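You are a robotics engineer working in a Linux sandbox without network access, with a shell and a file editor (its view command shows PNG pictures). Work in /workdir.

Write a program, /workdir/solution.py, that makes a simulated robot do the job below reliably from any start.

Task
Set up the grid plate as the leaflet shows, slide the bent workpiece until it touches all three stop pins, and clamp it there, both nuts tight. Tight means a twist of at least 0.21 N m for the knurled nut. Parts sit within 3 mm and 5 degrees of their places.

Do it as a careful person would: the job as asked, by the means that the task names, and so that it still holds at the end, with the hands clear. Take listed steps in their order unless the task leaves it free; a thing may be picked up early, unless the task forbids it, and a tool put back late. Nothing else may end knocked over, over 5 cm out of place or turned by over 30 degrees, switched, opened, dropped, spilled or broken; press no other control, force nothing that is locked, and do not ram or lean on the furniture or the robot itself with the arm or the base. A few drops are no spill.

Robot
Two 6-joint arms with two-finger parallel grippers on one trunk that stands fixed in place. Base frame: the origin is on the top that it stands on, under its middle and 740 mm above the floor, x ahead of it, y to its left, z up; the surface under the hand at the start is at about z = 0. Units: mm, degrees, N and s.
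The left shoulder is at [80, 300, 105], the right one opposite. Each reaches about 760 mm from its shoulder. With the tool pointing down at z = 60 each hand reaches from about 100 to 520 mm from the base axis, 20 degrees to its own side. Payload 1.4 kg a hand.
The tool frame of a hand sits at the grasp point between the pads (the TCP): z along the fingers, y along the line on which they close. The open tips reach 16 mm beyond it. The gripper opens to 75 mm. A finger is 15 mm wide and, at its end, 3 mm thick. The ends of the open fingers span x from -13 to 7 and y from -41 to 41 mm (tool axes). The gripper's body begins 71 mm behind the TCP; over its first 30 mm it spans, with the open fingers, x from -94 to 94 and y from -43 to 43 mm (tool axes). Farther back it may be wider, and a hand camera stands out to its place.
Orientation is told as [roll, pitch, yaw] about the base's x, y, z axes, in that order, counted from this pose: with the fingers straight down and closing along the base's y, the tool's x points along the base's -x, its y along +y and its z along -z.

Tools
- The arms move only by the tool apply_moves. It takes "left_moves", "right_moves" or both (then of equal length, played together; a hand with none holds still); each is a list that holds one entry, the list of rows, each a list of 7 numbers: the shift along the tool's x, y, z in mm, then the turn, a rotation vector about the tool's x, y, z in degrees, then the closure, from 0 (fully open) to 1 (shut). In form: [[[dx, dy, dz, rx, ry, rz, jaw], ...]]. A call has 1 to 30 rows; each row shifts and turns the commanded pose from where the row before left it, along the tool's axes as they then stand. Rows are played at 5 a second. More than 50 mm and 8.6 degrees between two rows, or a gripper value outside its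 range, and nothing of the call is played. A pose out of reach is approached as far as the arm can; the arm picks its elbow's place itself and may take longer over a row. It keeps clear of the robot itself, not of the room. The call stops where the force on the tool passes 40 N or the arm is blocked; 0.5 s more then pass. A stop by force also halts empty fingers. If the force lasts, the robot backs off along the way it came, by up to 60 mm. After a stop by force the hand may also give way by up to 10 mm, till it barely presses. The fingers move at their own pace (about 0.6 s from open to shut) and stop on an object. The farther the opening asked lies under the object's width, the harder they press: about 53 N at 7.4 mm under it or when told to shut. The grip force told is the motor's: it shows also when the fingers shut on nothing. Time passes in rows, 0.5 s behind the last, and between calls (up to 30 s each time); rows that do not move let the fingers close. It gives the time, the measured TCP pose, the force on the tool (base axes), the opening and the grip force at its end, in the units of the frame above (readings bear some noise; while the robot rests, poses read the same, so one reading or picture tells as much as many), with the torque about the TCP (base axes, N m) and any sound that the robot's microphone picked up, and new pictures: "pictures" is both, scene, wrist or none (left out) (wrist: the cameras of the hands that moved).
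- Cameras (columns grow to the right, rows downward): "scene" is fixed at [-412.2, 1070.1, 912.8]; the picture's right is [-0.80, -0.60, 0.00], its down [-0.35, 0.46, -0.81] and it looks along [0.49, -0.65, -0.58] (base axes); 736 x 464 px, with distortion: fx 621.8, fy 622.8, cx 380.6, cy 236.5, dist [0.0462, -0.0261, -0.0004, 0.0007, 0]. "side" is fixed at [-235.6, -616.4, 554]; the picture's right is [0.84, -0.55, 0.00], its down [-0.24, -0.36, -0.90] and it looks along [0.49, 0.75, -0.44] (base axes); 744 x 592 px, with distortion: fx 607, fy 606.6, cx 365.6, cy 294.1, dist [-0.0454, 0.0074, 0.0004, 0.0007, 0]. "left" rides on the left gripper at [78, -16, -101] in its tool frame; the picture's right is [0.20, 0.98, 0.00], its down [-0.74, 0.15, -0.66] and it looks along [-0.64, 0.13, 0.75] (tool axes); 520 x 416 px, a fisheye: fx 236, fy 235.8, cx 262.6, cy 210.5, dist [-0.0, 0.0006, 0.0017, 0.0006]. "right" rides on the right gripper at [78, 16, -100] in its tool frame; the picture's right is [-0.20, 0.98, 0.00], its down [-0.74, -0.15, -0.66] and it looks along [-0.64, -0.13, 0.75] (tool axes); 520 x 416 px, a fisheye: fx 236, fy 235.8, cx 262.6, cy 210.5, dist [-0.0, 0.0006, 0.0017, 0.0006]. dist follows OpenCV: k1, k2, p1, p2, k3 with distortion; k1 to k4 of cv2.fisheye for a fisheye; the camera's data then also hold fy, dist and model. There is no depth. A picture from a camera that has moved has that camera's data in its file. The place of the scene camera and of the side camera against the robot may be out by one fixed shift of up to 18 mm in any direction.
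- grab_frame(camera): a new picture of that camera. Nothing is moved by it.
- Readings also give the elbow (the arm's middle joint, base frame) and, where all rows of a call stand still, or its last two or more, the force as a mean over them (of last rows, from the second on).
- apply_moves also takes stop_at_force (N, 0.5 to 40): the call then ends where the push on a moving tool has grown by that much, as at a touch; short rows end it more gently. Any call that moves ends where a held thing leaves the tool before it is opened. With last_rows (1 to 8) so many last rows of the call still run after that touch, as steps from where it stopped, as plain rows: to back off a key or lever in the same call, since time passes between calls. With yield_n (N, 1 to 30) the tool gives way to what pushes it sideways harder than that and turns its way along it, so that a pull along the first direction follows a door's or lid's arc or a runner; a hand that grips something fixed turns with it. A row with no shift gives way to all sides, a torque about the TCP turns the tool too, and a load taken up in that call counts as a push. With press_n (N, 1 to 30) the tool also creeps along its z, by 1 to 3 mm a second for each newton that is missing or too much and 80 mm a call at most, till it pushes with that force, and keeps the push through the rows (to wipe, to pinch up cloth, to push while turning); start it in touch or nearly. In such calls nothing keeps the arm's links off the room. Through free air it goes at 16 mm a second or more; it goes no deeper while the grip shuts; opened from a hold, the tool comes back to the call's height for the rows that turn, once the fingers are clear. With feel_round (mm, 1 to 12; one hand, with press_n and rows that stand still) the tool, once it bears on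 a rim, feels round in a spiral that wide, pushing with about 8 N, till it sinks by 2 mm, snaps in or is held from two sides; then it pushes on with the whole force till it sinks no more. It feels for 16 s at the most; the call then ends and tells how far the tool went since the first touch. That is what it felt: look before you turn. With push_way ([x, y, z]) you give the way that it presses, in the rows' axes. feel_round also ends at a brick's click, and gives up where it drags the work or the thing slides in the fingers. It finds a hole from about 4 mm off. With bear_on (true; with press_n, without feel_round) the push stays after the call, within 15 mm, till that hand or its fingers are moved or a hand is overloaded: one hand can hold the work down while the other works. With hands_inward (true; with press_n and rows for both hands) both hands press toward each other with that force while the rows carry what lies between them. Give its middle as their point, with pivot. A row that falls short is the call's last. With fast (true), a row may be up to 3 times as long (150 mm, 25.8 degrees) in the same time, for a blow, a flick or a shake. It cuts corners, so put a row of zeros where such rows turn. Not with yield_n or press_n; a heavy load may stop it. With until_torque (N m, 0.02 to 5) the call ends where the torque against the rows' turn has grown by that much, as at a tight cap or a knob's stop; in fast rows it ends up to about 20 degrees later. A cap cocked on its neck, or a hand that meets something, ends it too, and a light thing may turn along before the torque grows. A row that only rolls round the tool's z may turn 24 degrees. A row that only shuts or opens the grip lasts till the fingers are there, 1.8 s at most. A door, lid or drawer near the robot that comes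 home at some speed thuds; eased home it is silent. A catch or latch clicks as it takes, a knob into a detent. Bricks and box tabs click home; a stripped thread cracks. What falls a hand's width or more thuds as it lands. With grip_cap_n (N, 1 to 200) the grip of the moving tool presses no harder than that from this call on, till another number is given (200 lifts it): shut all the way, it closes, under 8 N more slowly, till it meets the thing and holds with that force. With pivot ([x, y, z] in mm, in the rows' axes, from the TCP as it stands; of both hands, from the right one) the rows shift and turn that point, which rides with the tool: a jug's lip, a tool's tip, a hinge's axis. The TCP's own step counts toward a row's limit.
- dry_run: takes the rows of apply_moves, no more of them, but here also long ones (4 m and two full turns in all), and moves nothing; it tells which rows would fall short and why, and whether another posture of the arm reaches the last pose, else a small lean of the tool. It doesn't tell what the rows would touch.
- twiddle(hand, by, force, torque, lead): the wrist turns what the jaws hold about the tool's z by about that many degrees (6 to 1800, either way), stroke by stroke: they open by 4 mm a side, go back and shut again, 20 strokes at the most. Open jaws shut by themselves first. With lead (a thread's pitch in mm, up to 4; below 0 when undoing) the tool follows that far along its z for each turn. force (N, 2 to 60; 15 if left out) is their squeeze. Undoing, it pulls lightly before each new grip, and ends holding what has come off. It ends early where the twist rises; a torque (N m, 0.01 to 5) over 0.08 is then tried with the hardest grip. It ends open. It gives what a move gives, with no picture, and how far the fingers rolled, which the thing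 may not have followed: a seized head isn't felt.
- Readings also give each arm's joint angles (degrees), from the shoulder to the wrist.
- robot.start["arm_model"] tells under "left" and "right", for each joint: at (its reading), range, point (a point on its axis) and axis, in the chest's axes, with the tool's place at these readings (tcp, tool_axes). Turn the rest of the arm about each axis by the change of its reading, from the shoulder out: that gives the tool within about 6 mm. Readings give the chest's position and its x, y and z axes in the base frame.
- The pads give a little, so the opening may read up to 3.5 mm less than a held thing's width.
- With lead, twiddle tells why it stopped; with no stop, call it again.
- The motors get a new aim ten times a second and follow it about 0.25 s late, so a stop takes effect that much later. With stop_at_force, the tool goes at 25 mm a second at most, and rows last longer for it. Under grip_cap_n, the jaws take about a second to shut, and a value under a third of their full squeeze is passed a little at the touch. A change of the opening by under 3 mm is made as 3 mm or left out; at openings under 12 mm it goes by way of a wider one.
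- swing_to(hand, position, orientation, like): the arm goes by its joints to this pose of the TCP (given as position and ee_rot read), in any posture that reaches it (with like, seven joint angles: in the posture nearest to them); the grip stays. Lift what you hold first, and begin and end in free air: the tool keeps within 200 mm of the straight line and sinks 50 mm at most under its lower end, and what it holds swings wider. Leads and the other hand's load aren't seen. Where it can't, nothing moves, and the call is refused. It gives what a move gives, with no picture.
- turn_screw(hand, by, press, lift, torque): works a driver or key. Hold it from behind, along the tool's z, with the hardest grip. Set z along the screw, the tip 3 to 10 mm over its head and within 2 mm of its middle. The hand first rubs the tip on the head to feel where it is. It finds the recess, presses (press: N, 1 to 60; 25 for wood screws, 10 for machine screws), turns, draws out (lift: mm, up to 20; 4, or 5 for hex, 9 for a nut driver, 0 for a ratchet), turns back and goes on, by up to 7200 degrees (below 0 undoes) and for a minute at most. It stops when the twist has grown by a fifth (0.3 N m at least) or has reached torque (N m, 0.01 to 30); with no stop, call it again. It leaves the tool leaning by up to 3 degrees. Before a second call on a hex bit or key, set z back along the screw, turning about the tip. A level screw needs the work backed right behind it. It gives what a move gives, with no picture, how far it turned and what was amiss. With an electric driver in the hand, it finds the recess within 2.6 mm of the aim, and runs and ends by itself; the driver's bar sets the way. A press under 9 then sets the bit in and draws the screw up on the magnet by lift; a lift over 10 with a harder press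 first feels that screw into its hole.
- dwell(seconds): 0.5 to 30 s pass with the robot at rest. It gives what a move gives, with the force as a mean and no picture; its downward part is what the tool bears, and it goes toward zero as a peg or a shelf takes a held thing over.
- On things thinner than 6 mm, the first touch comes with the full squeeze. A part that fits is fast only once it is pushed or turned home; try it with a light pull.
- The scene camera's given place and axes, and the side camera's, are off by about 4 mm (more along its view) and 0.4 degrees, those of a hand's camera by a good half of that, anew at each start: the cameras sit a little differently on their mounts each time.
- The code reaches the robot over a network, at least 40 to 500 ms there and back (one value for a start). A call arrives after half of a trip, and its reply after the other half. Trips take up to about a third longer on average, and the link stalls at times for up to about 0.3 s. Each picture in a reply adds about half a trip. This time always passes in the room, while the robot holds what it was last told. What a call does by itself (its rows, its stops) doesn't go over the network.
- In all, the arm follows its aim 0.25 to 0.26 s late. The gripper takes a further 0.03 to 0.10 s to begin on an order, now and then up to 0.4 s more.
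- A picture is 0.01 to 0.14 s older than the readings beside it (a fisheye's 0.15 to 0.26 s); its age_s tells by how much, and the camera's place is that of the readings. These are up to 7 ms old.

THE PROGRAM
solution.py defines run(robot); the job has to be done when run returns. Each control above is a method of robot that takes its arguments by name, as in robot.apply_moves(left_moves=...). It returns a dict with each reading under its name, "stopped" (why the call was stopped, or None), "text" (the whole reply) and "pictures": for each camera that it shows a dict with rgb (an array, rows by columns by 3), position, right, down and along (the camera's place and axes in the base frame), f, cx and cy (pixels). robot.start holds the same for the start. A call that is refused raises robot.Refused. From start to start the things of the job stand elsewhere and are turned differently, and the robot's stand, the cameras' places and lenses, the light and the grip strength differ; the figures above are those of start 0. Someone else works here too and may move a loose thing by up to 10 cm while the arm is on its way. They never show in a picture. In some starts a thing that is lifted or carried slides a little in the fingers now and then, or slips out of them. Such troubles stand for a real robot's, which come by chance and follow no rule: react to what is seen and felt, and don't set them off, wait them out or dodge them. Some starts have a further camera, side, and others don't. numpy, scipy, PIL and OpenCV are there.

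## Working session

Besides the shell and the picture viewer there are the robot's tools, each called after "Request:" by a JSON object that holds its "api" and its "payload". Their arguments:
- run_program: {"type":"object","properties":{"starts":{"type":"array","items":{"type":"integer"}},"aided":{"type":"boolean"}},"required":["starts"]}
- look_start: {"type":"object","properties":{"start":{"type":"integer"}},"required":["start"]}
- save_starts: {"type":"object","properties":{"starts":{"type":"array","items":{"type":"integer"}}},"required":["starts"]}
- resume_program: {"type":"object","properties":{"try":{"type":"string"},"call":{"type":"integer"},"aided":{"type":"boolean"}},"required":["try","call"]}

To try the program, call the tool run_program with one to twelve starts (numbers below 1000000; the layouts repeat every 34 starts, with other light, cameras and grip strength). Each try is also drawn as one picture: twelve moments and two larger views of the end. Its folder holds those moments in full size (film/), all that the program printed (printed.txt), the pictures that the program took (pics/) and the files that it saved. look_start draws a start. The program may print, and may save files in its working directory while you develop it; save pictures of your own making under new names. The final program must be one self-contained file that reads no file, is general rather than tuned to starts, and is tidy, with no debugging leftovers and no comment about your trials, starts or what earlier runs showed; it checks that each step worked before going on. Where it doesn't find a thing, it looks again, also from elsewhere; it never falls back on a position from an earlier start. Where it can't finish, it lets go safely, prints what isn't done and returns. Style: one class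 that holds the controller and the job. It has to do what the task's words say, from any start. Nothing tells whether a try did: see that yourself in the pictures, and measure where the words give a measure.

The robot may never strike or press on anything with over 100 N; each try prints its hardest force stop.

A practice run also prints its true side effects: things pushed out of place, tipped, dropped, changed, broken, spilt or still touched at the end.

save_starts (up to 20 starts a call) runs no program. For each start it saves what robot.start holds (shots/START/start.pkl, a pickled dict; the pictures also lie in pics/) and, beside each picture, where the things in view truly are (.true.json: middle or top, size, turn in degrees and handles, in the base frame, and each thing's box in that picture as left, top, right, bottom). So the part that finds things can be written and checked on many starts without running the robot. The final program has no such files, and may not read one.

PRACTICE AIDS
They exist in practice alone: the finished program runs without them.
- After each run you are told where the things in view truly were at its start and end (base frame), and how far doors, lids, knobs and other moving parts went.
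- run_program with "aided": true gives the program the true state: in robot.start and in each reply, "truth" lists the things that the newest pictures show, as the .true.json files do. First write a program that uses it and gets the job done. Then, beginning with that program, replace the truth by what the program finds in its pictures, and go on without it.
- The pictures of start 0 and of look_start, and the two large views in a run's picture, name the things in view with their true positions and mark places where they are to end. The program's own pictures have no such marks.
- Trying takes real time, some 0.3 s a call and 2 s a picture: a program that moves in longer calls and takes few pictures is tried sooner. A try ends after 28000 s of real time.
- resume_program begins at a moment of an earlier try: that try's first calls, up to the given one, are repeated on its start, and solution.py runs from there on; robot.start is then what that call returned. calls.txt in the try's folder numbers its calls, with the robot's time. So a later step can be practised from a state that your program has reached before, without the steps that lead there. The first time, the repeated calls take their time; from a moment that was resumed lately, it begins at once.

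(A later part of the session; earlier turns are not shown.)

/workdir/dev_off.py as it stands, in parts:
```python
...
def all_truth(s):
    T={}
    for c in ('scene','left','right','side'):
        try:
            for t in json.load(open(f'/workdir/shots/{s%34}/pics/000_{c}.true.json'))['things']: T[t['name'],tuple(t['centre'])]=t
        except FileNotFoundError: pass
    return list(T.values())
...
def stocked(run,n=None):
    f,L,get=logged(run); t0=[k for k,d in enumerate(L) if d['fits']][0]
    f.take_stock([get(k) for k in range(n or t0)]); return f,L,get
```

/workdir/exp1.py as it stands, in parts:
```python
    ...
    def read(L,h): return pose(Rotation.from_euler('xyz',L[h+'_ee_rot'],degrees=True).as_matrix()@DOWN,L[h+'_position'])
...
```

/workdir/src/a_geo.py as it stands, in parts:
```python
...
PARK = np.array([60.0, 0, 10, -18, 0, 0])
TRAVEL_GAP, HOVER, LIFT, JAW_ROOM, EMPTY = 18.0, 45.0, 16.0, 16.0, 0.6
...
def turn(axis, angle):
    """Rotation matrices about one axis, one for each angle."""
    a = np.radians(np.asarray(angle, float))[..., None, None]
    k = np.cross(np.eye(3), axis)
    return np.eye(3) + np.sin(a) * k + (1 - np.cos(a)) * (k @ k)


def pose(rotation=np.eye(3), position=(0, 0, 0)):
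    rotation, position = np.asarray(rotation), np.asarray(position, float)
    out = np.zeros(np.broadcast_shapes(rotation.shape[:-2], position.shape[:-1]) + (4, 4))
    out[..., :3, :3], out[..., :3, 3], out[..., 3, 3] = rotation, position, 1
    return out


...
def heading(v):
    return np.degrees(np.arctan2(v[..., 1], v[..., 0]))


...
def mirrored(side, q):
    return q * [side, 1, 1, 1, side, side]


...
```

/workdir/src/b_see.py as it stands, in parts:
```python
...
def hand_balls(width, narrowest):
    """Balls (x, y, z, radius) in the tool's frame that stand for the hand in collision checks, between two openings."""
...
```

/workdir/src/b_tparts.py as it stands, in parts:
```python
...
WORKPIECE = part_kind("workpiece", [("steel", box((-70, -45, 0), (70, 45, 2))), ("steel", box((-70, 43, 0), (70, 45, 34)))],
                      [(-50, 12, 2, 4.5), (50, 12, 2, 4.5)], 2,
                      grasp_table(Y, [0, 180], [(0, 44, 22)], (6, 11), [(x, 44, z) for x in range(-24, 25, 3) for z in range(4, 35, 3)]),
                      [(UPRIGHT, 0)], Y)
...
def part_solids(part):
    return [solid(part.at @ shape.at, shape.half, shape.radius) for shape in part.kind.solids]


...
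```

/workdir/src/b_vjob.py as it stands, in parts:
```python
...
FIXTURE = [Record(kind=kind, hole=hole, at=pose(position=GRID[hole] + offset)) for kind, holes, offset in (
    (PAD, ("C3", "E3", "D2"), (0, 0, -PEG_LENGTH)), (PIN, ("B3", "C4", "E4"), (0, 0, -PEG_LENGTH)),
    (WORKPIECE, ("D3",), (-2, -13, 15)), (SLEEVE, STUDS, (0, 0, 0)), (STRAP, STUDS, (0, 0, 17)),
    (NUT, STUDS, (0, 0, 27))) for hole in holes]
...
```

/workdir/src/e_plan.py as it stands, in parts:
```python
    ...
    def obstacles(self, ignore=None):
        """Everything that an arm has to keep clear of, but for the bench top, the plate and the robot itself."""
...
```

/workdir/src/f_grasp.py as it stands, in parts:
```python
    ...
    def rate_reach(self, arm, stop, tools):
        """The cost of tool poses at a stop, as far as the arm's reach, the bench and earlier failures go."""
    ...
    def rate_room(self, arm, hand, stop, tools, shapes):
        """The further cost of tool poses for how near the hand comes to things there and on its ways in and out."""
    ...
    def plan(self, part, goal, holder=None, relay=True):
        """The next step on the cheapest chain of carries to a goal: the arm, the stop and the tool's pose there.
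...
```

```bash
cd /workdir && cat src/b_tparts.py | sed -n 1,140p; cat dev_off.py; cat tmp/t_143.py
```

```text
def lathe(*profile, sides=24):
    """The corners of a turned piece from its (radius, height) pairs."""
    circle = turn(Z, np.arange(sides) * 360 / sides)[:, :, 0]
    return np.vstack([circle * radius + height * Z for radius, height in profile])


def ramp(value, low, high):
    return np.clip((value - low) / (high - low), 0, 1)


def tint(view, colour):
    """How well each pixel of a picture shows a colour, from 0 to 1."""
    if colour not in view.tints:
        red, blue = view.hue[..., 0], view.hue[..., 1]
        plain = ramp(np.hypot(red - MAT_HUE[0], blue - MAT_HUE[1]), 0.12, 0.24) * ramp(np.hypot(red, blue), 0.34, 0.24)
        shade = cv2.GaussianBlur(view.light, (0, 0), 0.7) - view.mat_light
        view.tints[colour] = {
            "blue": lambda: ramp(blue - red, 0.4, 0.7) * ramp(blue, 0.05, 0.25),
            "brass": lambda: ramp(blue, -0.32, -0.55) * ramp(red + 0.2 * blue, 0.35, 0.2),
            "orange": lambda: ramp(red + 0.2 * blue, 0.25, 0.5),
            "black": lambda: np.maximum(plain * ramp(shade, 0.5, 0.2), ramp(shade, -0.55, -0.9) * ramp(np.hypot(red, blue), 0.5, 0.35)),
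            "steel": lambda: plain,
            "white": lambda: plain * ramp(shade, 0.3, 0.7),
            "mat": lambda: cv2.erode(view.mat.view(np.uint8), np.ones((2, 2))),
            "any": lambda: ramp(np.hypot(red - MAT_HUE[0], blue - MAT_HUE[1]), 0.12, 0.24),
        }[colour]().astype(np.float32)
    return view.tints[colour]


def grasp_table(closing, headings, anchors, depths, contact):
    """Tool poses in a part's frame that close on its contact points, and their costs."""
    rotations = (turn(closing, np.arange(-180, 180, 7.5))[:, None] @ turn(Z, headings) @ DOWN).reshape(-1, 3, 3)
    tools = np.concatenate([pose(rotations, anchor - rotations @ [1 - depth / 4, 0, 16 - depth])
                            for anchor in np.array(anchors, float) for depth in depths])
    x, _, z = np.moveaxis(place(np.linalg.inv(tools), np.array(contact, float)), -1, 0)
    front, back, _ = finger_slice(16 - z)
    held = (z < 15) & (z > -14) & (x < front - 1) & (x > back + 1)
    length = np.sqrt(12 * sum(np.ma.array(v, mask=~held).var(1).filled(0) for v in (x, z)))
    bite = np.max(np.where(held, 16 - z, 0), 1)
    good = length > 5
    return tools[good], 8 / length[good] + 8 / bite[good]


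def part_kind(name, pieces, bores, width, grasps, stances, closing=None):
    """A kind of part: its convex pieces with their colours, its bores (x, y, top, radius), how it is gripped,
    and how it can lie on the bench (turn, cost of leaving it so). Turned parts have no closing way of their own."""
    corners, solids, balls = np.vstack([points for _, points in pieces]), [], []
    for _, points in pieces:
        low, high = points.min(0), points.max(0)
        half, radius = (high - low) / 2, 0.0
        if closing is None:
            half, radius = half * Z, half[0]
        solids.append(solid(pose(position=(low + high) / 2), half, radius))
        rim = [np.linspace(a, b, int((b - a) / 18) + 2) for a, b in zip(low, high)]
        balls += [(x, y, z, 1) for x in rim[0] for y in rim[1] for z in rim[2]]
    stances = [(pose(rotation, -(corners @ rotation.T)[:, 2].min() * Z), cost) for rotation, cost in stances]
    return Record(name=name, pieces=pieces, bores=bores, width=width, grasps=grasps[0], grasp_costs=grasps[1],
                  stances=stances, closing=closing, corners=corners, solids=solids, balls=np.array(balls),
                  hand=hand_balls(width + JAW_ROOM, width), colour=pieces[0][0], size=np.linalg.norm(np.ptp(corners, axis=0)),
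                  anchor=grasps[0][:, :3, 3].mean(0), middle=(pieces[0][1].min(0) + pieces[0][1].max(0)) / 2,
                  spins=pose(turn(Z, np.arange(0, 360, 15 if closing is None else 360))))


def round_grasps(low, high, heights):
    return grasp_table(Y, [0], np.outer(heights, Z), (4, 6, 9, 12), np.outer(np.arange(low, high + 0.1), Z))


UPRIGHT, FLIPPED, LYING = turn(Y, [0, 180, 90])
PEG = lathe((3.8, 0), (4.8, 1), (4.8, PEG_LENGTH))
STRAP_SIDE = ((-12.8, 0), (-12.8, 9.85), (24, 9.85), (45.4, 4.1), (45.4, 0))
PAD = part_kind("pad", [("blue", lathe((12.8, 14), (12.8, 28.1), (11.9, 29))), ("any", PEG)], [], 26,
                round_grasps(14, 28, (19, 21.5, 24)), [(UPRIGHT, 4), (FLIPPED, 0), (LYING, 1)])
PIN = part_kind("pin", [("brass", lathe((7.85, 14), (7.85, 54.4), (6.3, 56))), ("brass", PEG)], [], 16,
                round_grasps(14, 54, (20, 29, 38, 47)), [(UPRIGHT, 12), (LYING, 3)])
SLEEVE = part_kind("sleeve", [("black", lathe((8.7, 0), (9.45, 0.7), (9.45, 16.3), (8.7, 17)))], [(0, 0, 17, 4.8)], 18.7,
                   round_grasps(1, 16, (7, 10)), [(UPRIGHT, 0), (LYING, 6)])
NUT = part_kind("nut", [("black", lathe((14.7, 5), (14.7, 17))), ("black", lathe((8, 0), (8, 5)))], [(0, 0, 17, 4.2)], 29.5,
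                round_grasps(5, 17, (11,)), [(UPRIGHT, 0), (FLIPPED, 0), (LYING, 3)])
STRAP = part_kind("strap", [("orange", np.array([[x, y, z] for x in (-10.75, 10.75) for y, z in STRAP_SIDE]))], [(0, 0, 9.85, 4.65)], 22,
                  grasp_table(X, [90, -90], [(0, 3, 5)], (2, 3, 4.5, 7),
                              [(0, y, z) for y in range(-12, 23, 2) for z in range(1, 10, 2)]),
                  [(UPRIGHT, 0), (FLIPPED, 0), (turn(X, 90), 6)], X)
WORKPIECE = part_kind("workpiece", [("steel", box((-70, -45, 0), (70, 45, 2))), ("steel", box((-70, 43, 0), (70, 45, 34)))],
                      [(-50, 12, 2, 4.5), (50, 12, 2, 4.5)], 2,
                      grasp_table(Y, [0, 180], [(0, 44, 22)], (6, 11), [(x, 44, z) for x in range(-24, 25, 3) for z in range(4, 35, 3)]),
                      [(UPRIGHT, 0)], Y)


PINCHES = (turn(Z, np.arange(0, 360, 10))[:, None, None] @ turn(X, np.arange(-24, 25, 12))[:, None]
           @ turn(Y, np.arange(-62, 41, 6)) @ DOWN).reshape(-1, 3, 3)
KINDS = (WORKPIECE, PAD, PIN, STRAP, NUT, SLEEVE)


def new_part(kind, at, score):
    """A part: its pose, how well it was recognised, its failed grasps, its pose in a hand, that hand's pose
    as it took it, and its entry in the fixture."""
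    return Record(kind=kind, at=at, score=score, tries=0, grip=None, source=None, home=None)


def alike(kind):
    return [other for other in KINDS if other.colour == kind.colour]


def twist(kind, a, b):
    """The angle between two poses of a part, as far as it can be told."""
    if kind.closing is not None:
        return np.linalg.norm(as_change(np.linalg.inv(a) @ b)[3:])
    along = a[:3, 2] @ b[:3, 2]
    return np.degrees(np.arccos(np.clip(abs(along) if kind is SLEEVE else along, -1, 1)))


def distinct(guesses, angle, count):
    """The first few guesses that differ in kind or by more than an angle."""
    out = []
    for guess in guesses:
        if len(out) == count or guess.score < 0.05:
            break
        if all(guess.kind is not other.kind or twist(guess.kind, guess.at, other.at) > angle for other in out):
            out.append(guess)
    return out


def leans(part):
    return max(part.at[2, :3] @ stance[2, :3] for stance, _ in part.kind.stances) < 0.99 and (
        part.kind.closing is not None or 0.14 < abs(part.at[2, 2]) < 0.99)


def resting_spread(part, spread, height=2):
    """How far a part that rests on something may be from its pose: shifts and turns."""
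    even = part.kind.closing is None and abs(part.at[2, 2]) > 0.9
    return [spread, spread, height, 0.7, 0.7, 1 if even else 2 * spread]


def grounded(view, part, at):
    """A pose of a part, moved along the line of sight till it is as low as the part stands."""
    sight = place(at, part.kind.middle) - view.camera[:3, 3]
    rise = place(part.at, part.kind.corners)[:, 2].min() - place(at, part.kind.corners)[:, 2].min()
    return shifted(at, sight * rise / sight[2])

import pickle,glob,time,sys,json
from dev_util import save,tile,truth
def source(): return ''.join(open(f).read() for f in sorted(glob.glob('/workdir/src/[a-y]_*.py')))
exec(source())
np.set_printoptions(suppress=True,linewidth=180,precision=2)
def offline(run,name='survey.pkl'):
    f=Fixturer(Record(start=pickle.load(open(f'runs/{run}/start.pkl','rb')))); return f,views_of(f,run,name)
def views_of(f,run,name):
    A={a.name:a for a in f.arms}
    return [Record(**{**d,'arm':A[d['hand']],'others':list(zip(f.arms,d['others']))}) for d in pickle.load(open(f'runs/{run}/{name}','rb'))]
def bright(im): 
    im=im.astype(np.float32); return (255*np.clip(im/np.percentile(im,99.5),0,1)**.7).astype(np.uint8)
def loaded(run,name='views.pkl'):
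    f,V=offline(run,name); c=pickle.load(open(f'runs/{run}/cal.pkl','rb')); f.plate=c['plate']
    for a,(e,m,g) in zip(f.arms,c['arms']): a.errors,a.mount,a.gains=e,m,g; a.base=base_error(a.side,e)
    return f,V
def billboard(v,c,size,px=300):
    """picture rectified on the plane through c facing the camera, z up"""
    d=unit(c-v.camera[:3,3]); r=unit(np.cross(d,Z)) if abs(d[2])<.97 else unit(np.cross(d,X)); u=np.cross(r,d); a=np.linspace(-.5,.5,px)*size
    uv=project(v,c+a[None,:,None]*r-a[:,None,None]*u).astype(np.float32)
    im=cv2.remap((v.rgb*v.arm.gains).astype(np.float32),uv,None,cv2.INTER_CUBIC)
    def to(P):
        w=P-v.camera[:3,3]; w=v.camera[:3,3]+w*(((c-v.camera[:3,3])@d)/(w@d))[...,None]-c
        return np.stack([(w@r/size+.5)*(px-1),(.5-w@u/size)*(px-1)],-1)
    return (255*np.clip(im/max(60,np.percentile(im,99.5)),0,1)**.65).astype(np.uint8),to,np.degrees(np.arccos(-d[2]))

def calibrated(run,name='survey.pkl'):
    f,V=offline(run,name)
    for a in f.arms: f.learn_camera(a,[v for v in V if v.arm is a][:6])
    left=[f.develop(v) for v in V]
    for _ in range(2): left=[v for v in left if not f.sight_plate(v)]
    for v in V: v.camera=f.camera(v.arm,v.q,v.slack)
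    return f,V
def overlay(v,kind,at,size=None,px=300,text=''):
    P=np.vstack([c for _,c in kind.pieces]); c=place(at,(P.min(0)+P.max(0))/2); size=size or np.linalg.norm(np.ptp(P,axis=0))*1.05+6
    im,to,off=billboard(v,c,size,px); im=im.copy()
    for col,pts,pix,n in outline(v,kind,at):
        for p in to(pts): cv2.circle(im,(int(p[0]*8),int(p[1]*8)),7,(255,0,255),-1,cv2.LINE_AA,3)
    cv2.putText(im,f'{off:.0f}deg '+text,(3,12),0,.4,(255,255,0)); return im
SHORT={'rest pad':'pad','stop pin':'pin','spacer sleeve':'sleeve','knurled nut':'nut','clamp strap':'strap','bent steel workpiece':'workpiece'}
KIND={k.name:k for k in (PAD,PIN,SLEEVE,NUT,STRAP,WORKPIECE)}
def logged(run):
    run=sorted(glob.glob(f'/workdir/runs/{run}*'))[0]
    f=Fixturer(Record(start=pickle.load(open(run+'/start.pkl','rb')))); c=pickle.load(open(run+'/cal.pkl','rb')); f.plate=c['plate']
    for a,(e,m,g) in zip(f.arms,c['arms']): a.errors,a.mount,a.gains=e,m,g; a.base=base_error(a.side,e)
    A={a.name:a for a in f.arms}; L=pickle.load(open(run+'/views.pkl','rb'))
    def get(n):
        d=L[n]; return f.develop(Record(**{**d,'rgb':cv2.imdecode(d['rgb'],1),'arm':A[d['hand']],'others':list(zip(f.arms,d['others']))}))
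    return f,L,get
def cached(run):
    import os
    p=f'/workdir/runs/{run}/cal.pkl'
    if not os.path.exists(p):
        f,V=calibrated(run); pickle.dump(dict(plate=f.plate,arms=[(a.errors,a.mount,a.gains) for a in f.arms]),open(p,'wb'))
    f,V=loaded(run,'survey.pkl'); return f,[f.develop(v) for v in V]
def all_truth(s):
    T={}
    for c in ('scene','left','right','side'):
        try:
            for t in json.load(open(f'/workdir/shots/{s%34}/pics/000_{c}.true.json'))['things']: T[t['name'],tuple(t['centre'])]=t
        except FileNotFoundError: pass
    return list(T.values())
def draw_map(f):
    im=np.zeros((*f.clear.shape,3),np.uint8); im[f.clear]=(0,60,0); im[~f.clear]=(70,70,70)
    for s,c in zip(f.furniture[::-1],[(255,255,0),(200,80,80),(80,80,255),(255,255,255)]): im[gap(s,CELLS+12*Z)<0]=c
    for p in f.parts:
        for s in part_solids(p): im[np.min([gap(s,CELLS+z*Z) for z in range(1,60,6)],0)<1]=(255,0,255)
    return im.transpose(1,0,2)[::-1,::-1]
def judge(found,s):
    out=[]; T=[t for t in all_truth(s) if t['name'] in SHORT]; used=set()
    for t in T:
        c=[(np.linalg.norm(place(g.at,(g.kind.corners.min(0)+g.kind.corners.max(0))/2)-t['centre']),k) for k,g in enumerate(found) if g.kind.name==SHORT[t['name']]]
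        d,k=min(c,default=(999,0))
        if d>22: out.append(f"MISS:{SHORT[t['name']]}{t['centre']}"); continue
        g=found[k]; used.add(k); tilt=np.degrees(np.arccos(np.clip(g.at[2,2],-1,1))); dy=(heading(g.at[:3,0])-t['yaw']+180)%360-180
        out.append(f"{g.kind.name[:3]} {g.score:.2f}/{d:.0f}"+(f" TILT{tilt:.0f}vs{t['tilt']}" if abs(tilt-t['tilt'])>15 else '')+(f' YAW{dy:.0f}' if g.kind.closing is not None and abs(dy)>15 else ''))
    return ' '.join(out)+' || '+' '.join(f"{g.kind.name[:3]} {g.score:.2f}@{middle(g)[0]:.0f},{middle(g)[1]:.0f}" for k,g in enumerate(found) if k not in used)
def stocked(run,n=None):
    f,L,get=logged(run); t0=[k for k,d in enumerate(L) if d['fits']][0]
    f.take_stock([get(k) for k in range(n or t0)]); return f,L,get
exec(open('/workdir/dev_off.py').read())
f,L,get=stocked('036_start143')
f.parts=[p for p in f.parts if p.kind is NUT and p.score>.5]
def desc(g): return f"{g.kind.name} {g.score:.2f} {middle(g)} t{np.degrees(np.arccos(np.clip(g.at[2,2],-1,1))):.0f} y{heading(g.at[:3,0]):.0f}"
for n in (66,71,72,73):
    r=f.recognise([get(n)],[STRAP],cells_near(np.array([-18,-215,0.]),150)); print(n,[desc(g) for g in r])
p=r[0]; f.parts.append(p)
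g=f.identify([get(71)],p); print([desc(x) for x in g]); p.at=g[0].at
f.permitted=lambda arm,q: np.ones(len(q),bool)
e=[e for e in FIXTURE if e.kind is STRAP][1]
for a in f.arms: a.q=mirrored(a.side,PARK)
s=f.plan(p,f.stop(STRAP,f.plate@e.at,name=e.hole))
for s in (s,f.plan_pinch(p)):
    print(s and (s.arm.name,s.cost,s.tool[:3,2],f.solve(s.arm,s.tool), f.clearance(s.arm,f.solve(s.arm,s.tool)[None],STRAP.hand,[]).T))
```

```bash
cd /workdir && ls runs | tail -30; grep -n "workpiece\|DRAG" runs/037_start70/log.txt | grep -v "fit v\|recognise" | cut -c1-220 | head -60
```

```text
033_start14
033_start4
033_start69
033_start75
033_start8
033_start9
034_start109
034_start15
034_start16
034_start17
034_start18
034_start5
035_start21
035_start22
035_start27
035_start28
035_start34
035_start53
036_start143
036_start31
036_start32
036_start33
036_start60
036_start63
037_start103
037_start143
037_start45
037_start64
037_start70
037_start88
179:416s #199  identify [44] workpiece 0.95 [ 736.7 -180.6    1.5] t0 y62 | workpiece 0.47 [ 733.3 -179.     1.5] t0 y-118 0.7cpu
180:416s #199 plan workpiece  None barred [0, 0] 0.1cpu
181:416s #199 PINCH workpiece None 0.1cpu
182:436s #203 DRAG [[   0.9   -0.1   -0.5]
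222:440s #205  identify [45] workpiece 0.74 [ 728.4 -178.     1.5] t0 y60 | workpiece 0.26 [ 737.9 -196.1    1.4] t0 y101 3.3cpu
237:453s #208  identify [45, 46] workpiece 0.83 [ 728.2 -178.     1.7] t1 y60 | workpiece 0.49 [ 728.8 -178.5    1.2] t0 y-120 1.4cpu
238:453s #208 plan workpiece  None barred [0, 0] 0.1cpu
239:453s #208 PINCH workpiece None 0.1cpu
240:474s #212 DRAG [[   0.8    0.1   -0.5]
280:479s #214  identify [47] workpiece 0.76 [ 719.5 -178.     1.1] t0 y59 | workpiece 0.54 [ 734.9 -187.3    1.2] t0 y-120 4.0cpu
295:492s #217  identify [47, 48] workpiece 0.83 [ 719.2 -177.9    1.5] t0 y60 | workpiece 0.51 [ 696.9 -161.     1.4] t0 y-120 1.4cpu
296:492s #217 plan workpiece  None barred [0, 0] 0.1cpu
297:492s #217 PINCH workpiece None 0.1cpu
298:512s #221 DRAG [[   0.8    0.1   -0.6]
307:515s #223  identify [49] workpiece 0.88 [ 718.5 -178.1    1.5] t1 y60 | workpiece 0.41 [ 684.  -189.8    2. ] t1 y-30 0.8cpu
308:515s #223 plan workpiece  None barred [0, 0] 0.1cpu
309:515s #223 PINCH workpiece None 0.1cpu
310:533s #227 DRAG [[   0.9    0.1   -0.5]
319:536s #229  identify [50] workpiece 0.86 [ 717.8 -178.4    1.6] t1 y60 | workpiece 0.42 [ 685.2 -189.3    2.2] t1 y-29 0.7cpu
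320:536s #229 plan workpiece  None barred [0, 0] 0.1cpu
321:536s #229 PINCH workpiece None 0.1cpu
322:553s #233 DRAG [[   0.9    0.1   -0.4]
331:555s #235  identify [51] workpiece 0.86 [ 714.1 -179.1    1.5] t1 y60 | workpiece 0.43 [ 680.8 -187.5    2. ] t1 y-29 0.8cpu
332:555s #235 plan workpiece  None barred [0, 0] 0.1cpu
333:555s #235 PINCH workpiece None 0.1cpu
334:572s #239 DRAG [[   0.9    0.1   -0.5]
343:575s #241  identify [52] workpiece 0.89 [ 716.5 -178.6    1.7] t1 y60 | workpiece 0.44 [ 685.1 -189.7    2. ] t1 y-29 0.7cpu
344:575s #241 plan workpiece  None barred [0, 0] 0.1cpu
345:575s #241 PINCH workpiece None 0.1cpu
346:592s #245 DRAG [[   0.9    0.1   -0.4]
355:594s #247  identify [53] workpiece 0.86 [ 714.2 -180.1    1.6] t1 y60 | workpiece 0.44 [ 680.  -185.9    1.4] t0 y-30 0.7cpu
356:594s #247 plan workpiece  None barred [0, 0] 0.1cpu
357:594s #247 PINCH workpiece None 0.1cpu
358:611s #251 DRAG [[   0.9    0.1   -0.5]
367:614s #253  identify [54] workpiece 0.88 [ 717.  -178.2    1.5] t1 y60 | workpiece 0.35 [ 686.4 -199.1    2.4] t1 y-31 0.8cpu
368:614s #253 plan workpiece  None barred [0, 0] 0.1cpu
369:614s #253 PINCH workpiece None 0.1cpu
370:631s #257 DRAG [[   0.9    0.1   -0.5]
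379:634s #259  identify [55] workpiece 0.86 [ 716.7 -178.1    1.5] t1 y60 | workpiece 0.41 [ 683.8 -186.9    1.3] t0 y-30 0.7cpu
380:634s #259 plan workpiece  None barred [0, 0] 0.1cpu
381:634s #259 PINCH workpiece None 0.1cpu
382:650s #263 DRAG [[   0.8    0.1   -0.6]
391:652s #265  identify [56] workpiece 0.88 [ 715.6 -179.3    1.5] t1 y60 | workpiece 0.40 [ 681.2 -189.8    2. ] t1 y-30 0.7cpu
392:652s #265 plan workpiece  None barred [0, 0] 0.1cpu
393:652s #265 PINCH workpiece None 0.1cpu
394:669s #269 DRAG [[   0.8    0.    -0.6]
403:672s #271  identify [57] workpiece 0.88 [ 712.2 -178.3    1.5] t1 y60 | workpiece 0.42 [ 678.7 -188.3    1.6] t0 y-30 0.6cpu
404:672s #271 plan workpiece  None barred [0, 0] 0.1cpu
405:672s #271 PINCH workpiece None 0.1cpu
406:689s #275 DRAG [[   0.9    0.1   -0.5]
415:692s #277  identify [58] workpiece 0.90 [ 711.8 -178.5    1.7] t1 y60 | workpiece 0.40 [ 679.8 -190.8    1.7] t0 y-30 0.7cpu
416:692s #277 plan workpiece  None barred [0, 0] 0.1cpu
417:692s #277 PINCH workpiece None 0.1cpu
418:708s #281 DRAG [[   0.8    0.    -0.6]
427:711s #283  identify [59] workpiece 0.82 [ 704.6 -178.7    1.5] t1 y59 | workpiece 0.40 [ 670.6 -186.9    2.1] t1 y-30 0.7cpu
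428:711s #283 plan workpiece  right cost 10.7 stop None [ 704.6 -178.7    0.5] axis [-0.  0.  1.] toolz [ 0.4  0.7 -0.6] q [  5.  61. -44. -54.  40.  41.] skew 0 barred [0, 0] 0.1cpu
435:724s #291 plan workpiece held right cost 3.2 stop D3 [ 362.7 -168.9   37. ] axis [0. 0. 1.] toolz [ 0.6 -0.6 -0.6] q [ 44.  20.  13. -33. -52. -88.] skew 0 barred [0, 0] 0.0cpu
446:740s #300 sits workpiece
447:740s #300 === installed workpiece D3
448:740s #300 plan workpiece  right cost 5.8 stop None [ 364.  -169.1   37. ] axis [0. 0. 1.] toolz [ 0.1 -0.1 -1. ] q [ 23.  24.  -1. -24.  -7. -67.] skew 0 barred [0, 0] 0.1cpu
```

```bash
cd /workdir && python show.py 037_start70 44f 47f 55f 59f && python - <<'E'
exec(open('/workdir/dev_off.py').read())
for s in (2,11):
    for t in all_truth(s):
        if 'workpiece' in t['name']: print(s,t)
E
```

```text
2 {'name': 'bent steel workpiece', 'centre': [736.0, -181.0, 17.0], 'size': [140.0, 90.0, 34.0], 'yaw': 62.0, 'tilt': 0, 'foot_top_z': [0.0, 34.0], 'box': [248, 129, 318, 173]}
11 {'name': 'bent steel workpiece', 'centre': [349.0, -401.0, 17.0], 'size': [140.0, 90.0, 34.0], 'yaw': -69.0, 'tilt': 0, 'foot_top_z': [0.0, 34.0], 'box': [395, 350, 482, 434]}
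```

View /workdir/tmp/a.png

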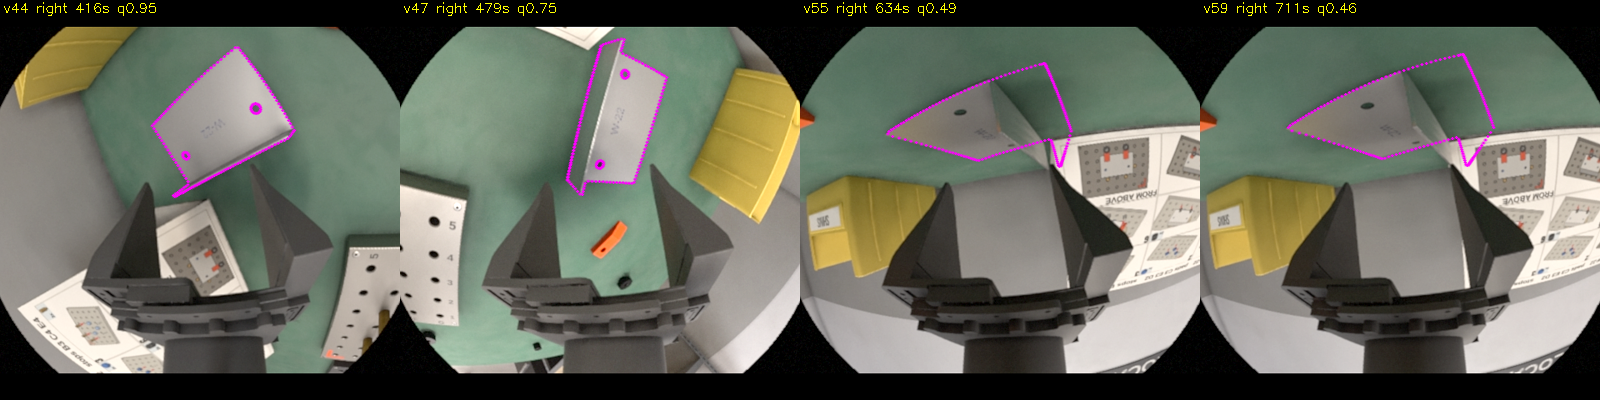

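```bash
cd /workdir && cat > tmp/t_drag2.py <<'E'
exec(open('/workdir/dev_off.py').read())
f,L,get=stocked('037_start70')
piece=[p for p in f.parts if p.kind is WORKPIECE][0]; print(piece.at[:3,3],heading(piece.at[:3,0]),piece.score)
f.parts=[p for p in f.parts if p.score>.45]
f.permitted=lambda arm,q: np.ones(len(q),bool)
for a in f.arms: a.q=mirrored(a.side,PARK)
goal=f.stop(WORKPIECE,f.plate@FIXTURE[6].at,name='D3')
for at in [(736,-181,62),(760,-181,62),(790,-181,62),(820,-200,62),(736,-100,62),(736,-181,90),(736,-181,-90),(736,-181,0),(736,-181,180),(700,-181,-90),(650,-181,-90),(780,-181,30),(736,-181,-120),(736,-181,130)]:
    piece.at=pose(turn(Z,at[2]),(at[0],at[1],.5))
    s=f.plan(piece,goal)
    stop=f.stop(WORKPIECE,piece.at); out=[]
    for x in (-60,-45,-30,0,30,45,60):
        tools=piece.at@pose(position=(x,0,0))@WORKPIECE.grasps
        for arm in f.arms[::-1]:
            c=f.rate_reach(arm,stop,tools); left=np.isfinite(c); n=left.sum()
            c[left]+=f.rate_room(arm,WORKPIECE.hand,stop,tools[left],f.obstacles(piece))
            if n: out.append(f'{arm.name[0]}{x}:{n}/{np.isfinite(c).sum()} {c.min():.1f}')
    print(at,s and round(s.cost,1),out)
E
python tmp/t_drag2.py; grep -n "def passages" -A8 src/*.py; grep -n "def squared" -A16 src/*.py
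```

```text
[ 737.92 -181.88    0.  ] 59.99999999999999 0.3810685
(736, -181, 62) None []
(760, -181, 62) None []
(790, -181, 62) None []
(820, -200, 62) None []
(736, -100, 62) None ['r-60:2/0 inf']
(736, -181, 90) None []
(736, -181, -90) None []
(736, -181, 0) None ['r-60:4/2 2.1', 'r-45:4/0 inf', 'r-30:2/2 2.6']
(736, -181, 180) 14.2 ['r0:2/2 2.6', 'r30:4/4 2.1', 'r45:4/4 1.9', 'r60:6/4 1.8']
(700, -181, -90) None []
(650, -181, -90) None []
(780, -181, 30) None ['r-60:2/2 2.6', 'r-45:2/2 2.7']
(736, -181, -120) None []
(736, -181, 130) None []
src/b_tparts.py:172:def passages(stop, tools):
src/b_tparts.py-173-    """The poses that the tool passes on its ways to a stop and from it."""
src/b_tparts.py-174-    return np.array([hover(tools), (tools + hover(tools)) / 2, tools, shifted(tools, stop.rise * Z)])
src/b_tparts.py-175-
src/b_tparts.py-176-
src/b_tparts.py-177-def likeness(tools, earlier, stop):
src/b_tparts.py-178-    """For each earlier tool pose near a stop, the distances of some tool poses from it and their alignment, up to 3."""
src/b_tparts.py-179-    for tool in earlier:
src/b_tparts.py-180-        if np.linalg.norm((tool - stop.at)[:3, 3]) < 130:
src/b_tparts.py:184:def squared(kind, grip, anchor):
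src/b_tparts.py-185-    """A part's pose in the hand once the shut fingers have squared and centred it."""
src/b_tparts.py-186-    way = grip[1, :3]
src/b_tparts.py-187-    want = unit(way * [1, 1, 0]) if kind.closing is None else kind.closing * np.sign(way @ kind.closing)
src/b_tparts.py-188-    rotation = grip[:3, :3] @ Rotation.from_rotvec(np.cross(want, way)).as_matrix()
src/b_tparts.py-189-    return pose(rotation, place(grip, anchor) * [1, 0, 1] - rotation @ anchor)
src/b_tparts.py-190-
src/b_tparts.py-191-
src/b_tparts.py-192-def outline(view, kind, at):
src/b_tparts.py-193-    """Points on a thing's outline and on the rims of its bores, their normals in the picture, and the colour inside."""
src/b_tparts.py-194-    rings, out = [], []
src/b_tparts.py-195-    for colour, corners in kind.pieces:
src/b_tparts.py-196-        corners = place(at, corners)
src/b_tparts.py-197-        ring = corners[cv2.convexHull(project(view, corners).astype(np.float32), returnPoints=False)[:, 0]]
src/b_tparts.py-198-        rings.append((colour, ring))
src/b_tparts.py-199-    facing = at[:3, 2] @ unit(view.camera[:3, 3] - at[:3, 3])
src/b_tparts.py-200-    for x, y, top, radius in kind.bores if abs(facing) > 0.35 else ():
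```

```bash
cd /workdir && cat > tmp/t_drag2.py <<'E'
exec(open('/workdir/dev_off.py').read())
f,L,get=stocked('037_start70')
piece=[p for p in f.parts if p.kind is WORKPIECE][0]; print(piece.at[:3,3],heading(piece.at[:3,0]),piece.score)
f.parts=[p for p in f.parts if p.score>.45]
f.permitted=lambda arm,q: np.ones(len(q),bool)
for a in f.arms: a.q=mirrored(a.side,PARK)
goal=f.stop(WORKPIECE,f.plate@FIXTURE[6].at,name='D3')
print(JAW_ROOM,HOVER)
for at in [(736,-181,62),(760,-181,62),(790,-181,62),(820,-200,62),(736,-100,62),(736,-260,62),(736,-181,90),(736,-181,-90),(700,-181,-90),(650,-181,-90),(736,-181,-120),(736,-181,130)]:
    piece.at=pose(turn(Z,at[2]),(at[0],at[1],.5))
    stop=f.stop(WORKPIECE,piece.at); out=[]
    for x in (-62,62):
      for skew in range(-75,76,15):
        tools=piece.at@pose(turn(Z,skew),(x,44,0))@pose(position=(0,-44,0))@WORKPIECE.grasps
        for arm in f.arms[::-1]:
            c=f.rate_reach(arm,stop,tools); left=np.isfinite(c); n=left.sum()
            c[left]+=f.rate_room(arm,hand_balls(40,40),stop,tools[left],f.obstacles(piece)+part_solids(piece)[1:])
            if n: out.append(f'{arm.name[0]}{x},{skew}:{n}/{np.isfinite(c).sum()} {c.min():.1f}')
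    print(at,out)
E
python tmp/t_drag2.py; grep -n "def hand_balls" -A22 src/*.py; grep -n "def hover" -A4 src/*.py;grep -n "def finger_slice" -A8 src/*.py
```

```text
[ 737.92 -181.88    0.  ] 59.99999999999999 0.3810685
16.0 45.0
(736, -181, 62) ['r-62,-75:6/0 inf', 'r-62,-60:6/2 6.0', 'r-62,-45:6/6 2.9', 'r-62,-30:6/4 2.1', 'r-62,-15:4/4 2.5', 'r-62,0:2/0 inf', 'r-62,75:2/0 inf', 'r62,-45:1/0 inf']
(760, -181, 62) ['r-62,-75:4/0 inf', 'r-62,-60:4/1 6.2', 'r-62,-45:4/4 3.1', 'r-62,-30:4/4 2.4', 'r-62,-15:2/2 3.0']
(790, -181, 62) ['r-62,-75:2/0 inf', 'r-62,-60:2/1 6.8', 'r-62,-45:2/2 3.7', 'r-62,-30:2/2 2.9']
(820, -200, 62) []
(736, -100, 62) ['r-62,-75:4/0 inf', 'r-62,-60:4/1 6.3', 'r-62,-45:5/2 2.9', 'r-62,-30:4/2 2.1', 'r-62,-15:4/4 2.5', 'r-62,0:2/0 inf']
(736, -260, 62) ['r-62,-75:6/0 inf', 'r-62,-60:6/3 5.9', 'r-62,-45:6/3 5.5', 'r-62,-30:6/2 6.2', 'r-62,-15:4/2 6.7', 'r-62,60:2/0 inf', 'r-62,75:4/0 inf', 'r62,-75:2/0 inf', 'r62,-60:2/0 inf', 'r62,-45:2/0 inf', 'r62,-30:2/0 inf']
(736, -181, 90) ['r-62,-75:4/0 inf', 'r-62,-60:4/2 6.6', 'r-62,-45:2/2 4.2', 'r-62,60:3/0 inf', 'r-62,75:4/0 inf', 'r62,-75:4/0 inf', 'r62,-60:4/0 inf', 'r62,-45:2/0 inf', 'r62,75:2/0 inf']
(736, -181, -90) []
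(700, -181, -90) ['r62,-75:2/0 inf']
(650, -181, -90) ['r-62,-75:4/0 inf', 'r-62,-60:2/0 inf', 'r-62,-45:2/0 inf', 'r-62,75:2/0 inf', 'r62,-75:4/0 inf', 'r62,-60:4/2 6.6', 'r62,-45:2/2 4.2', 'r62,60:2/0 inf', 'r62,75:4/0 inf']
(736, -181, -120) ['r62,-75:1/0 inf', 'r62,-60:2/1 7.1', 'r62,-45:2/1 4.6']
(736, -181, 130) ['r-62,45:2/0 inf', 'r-62,60:2/0 inf', 'r62,-75:4/0 inf', 'r62,15:2/2 3.1', 'r62,30:4/2 2.4', 'r62,45:6/2 3.1', 'r62,60:6/2 6.0', 'r62,75:6/0 inf']
src/b_see.py:207:def hand_balls(width, narrowest):
src/b_see.py-208-    """Balls (x, y, z, radius) in the tool's frame that stand for the hand in collision checks, between two openings."""
src/b_see.py-209-    balls, half = [], max(50, width / 2 + 38)
src/b_see.py-210-    for depth in (0, 7, 14, 22, 31, 42, 55, 68):
src/b_see.py-211-        front, back, thick = finger_slice(depth)
src/b_see.py-212-        count = int((front - back) / 11) + 2
src/b_see.py-213-        for x, out in zip(np.linspace(front, back, count), np.linspace(thick, max(3, thick / 2), count)):
src/b_see.py-214-            across = [*np.arange(narrowest, width - 3, 22) / 2, width / 2, width / 2 + out]
src/b_see.py-215-            balls += [(x, sign * y, 16 - depth, 0.05 * depth) for sign in (1, -1) for y in across]
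src/b_see.py-216-    balls += [(x, y, -62 - (x + 85) / 7, 9) for x in np.linspace(-85, -4, 6) for y in np.linspace(-41, 41, 6)]
src/b_see.py-217-    balls += [(x, y, -78, 15) for x in (-66, -44, -22) for y in (15 - half, half - 15)]
src/b_see.py-218-    balls += [(x, y, -104, 13) for x in (30, 56, 81) for y in (-24, 0, 24)]
src/b_see.py-219-    balls += [(-44, 0, z, 36) for z in (-110, -140, -170)]
src/b_see.py-220-    return np.array(balls)
src/b_see.py-221-
src/b_see.py-222-
src/b_see.py-223-def link_balls(side, q):
src/b_see.py-224-    """The middles and radii of balls that stand for the upper arm, the forearm, the wrist and the wrist's motor."""
src/b_see.py-225-    _, joints, axes = chain(side, q)
src/b_see.py-226-    _, shoulder, elbow, knuckle, wrist, _ = np.moveaxis(joints, -2, 0)
src/b_see.py-227-    middles = [shoulder + (elbow - shoulder) * share for share in (0.5, 0.75)]
src/b_see.py-228-    middles += [elbow + (knuckle - elbow) * share for share in (0, 0.25, 0.5, 0.75, 1)]
src/b_see.py-229-    middles += [wrist + (knuckle - wrist) * 0.1 + axes[..., 4, :] * out for out in (0, 48, 72)]
src/b_tparts.py:167:def hover(tools):
src/b_tparts.py-168-    """Where the open fingers come from on their way to a grasp."""
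src/b_tparts.py-169-    return shifted(tools, HOVER * unit(Z - tools[..., :3, 2]))
src/b_tparts.py-170-
src/b_tparts.py-171-
src/b_see.py:48:def finger_slice(depth):
src/b_see.py-49-    """A finger's front, back and thickness at a distance from its tip."""
src/b_see.py-50-    return 6.15, -3.5 - 0.85 * depth + 0.002 * depth ** 2, 3.05 + 0.11 * depth + 0.0035 * depth ** 2
src/b_see.py-51-
src/b_see.py-52-
src/b_see.py-53-def hand_pieces(width):
src/b_see.py-54-    """Convex pieces, by their corners in the tool's frame, that cover what the camera sees of its hand."""
src/b_see.py-55-    finger = np.array([[x, width / 2 + y, 16 - depth] for depth in (0, 20, 45, 69)
src/b_see.py-56-                       for front, back, thick in [finger_slice(depth)]
```

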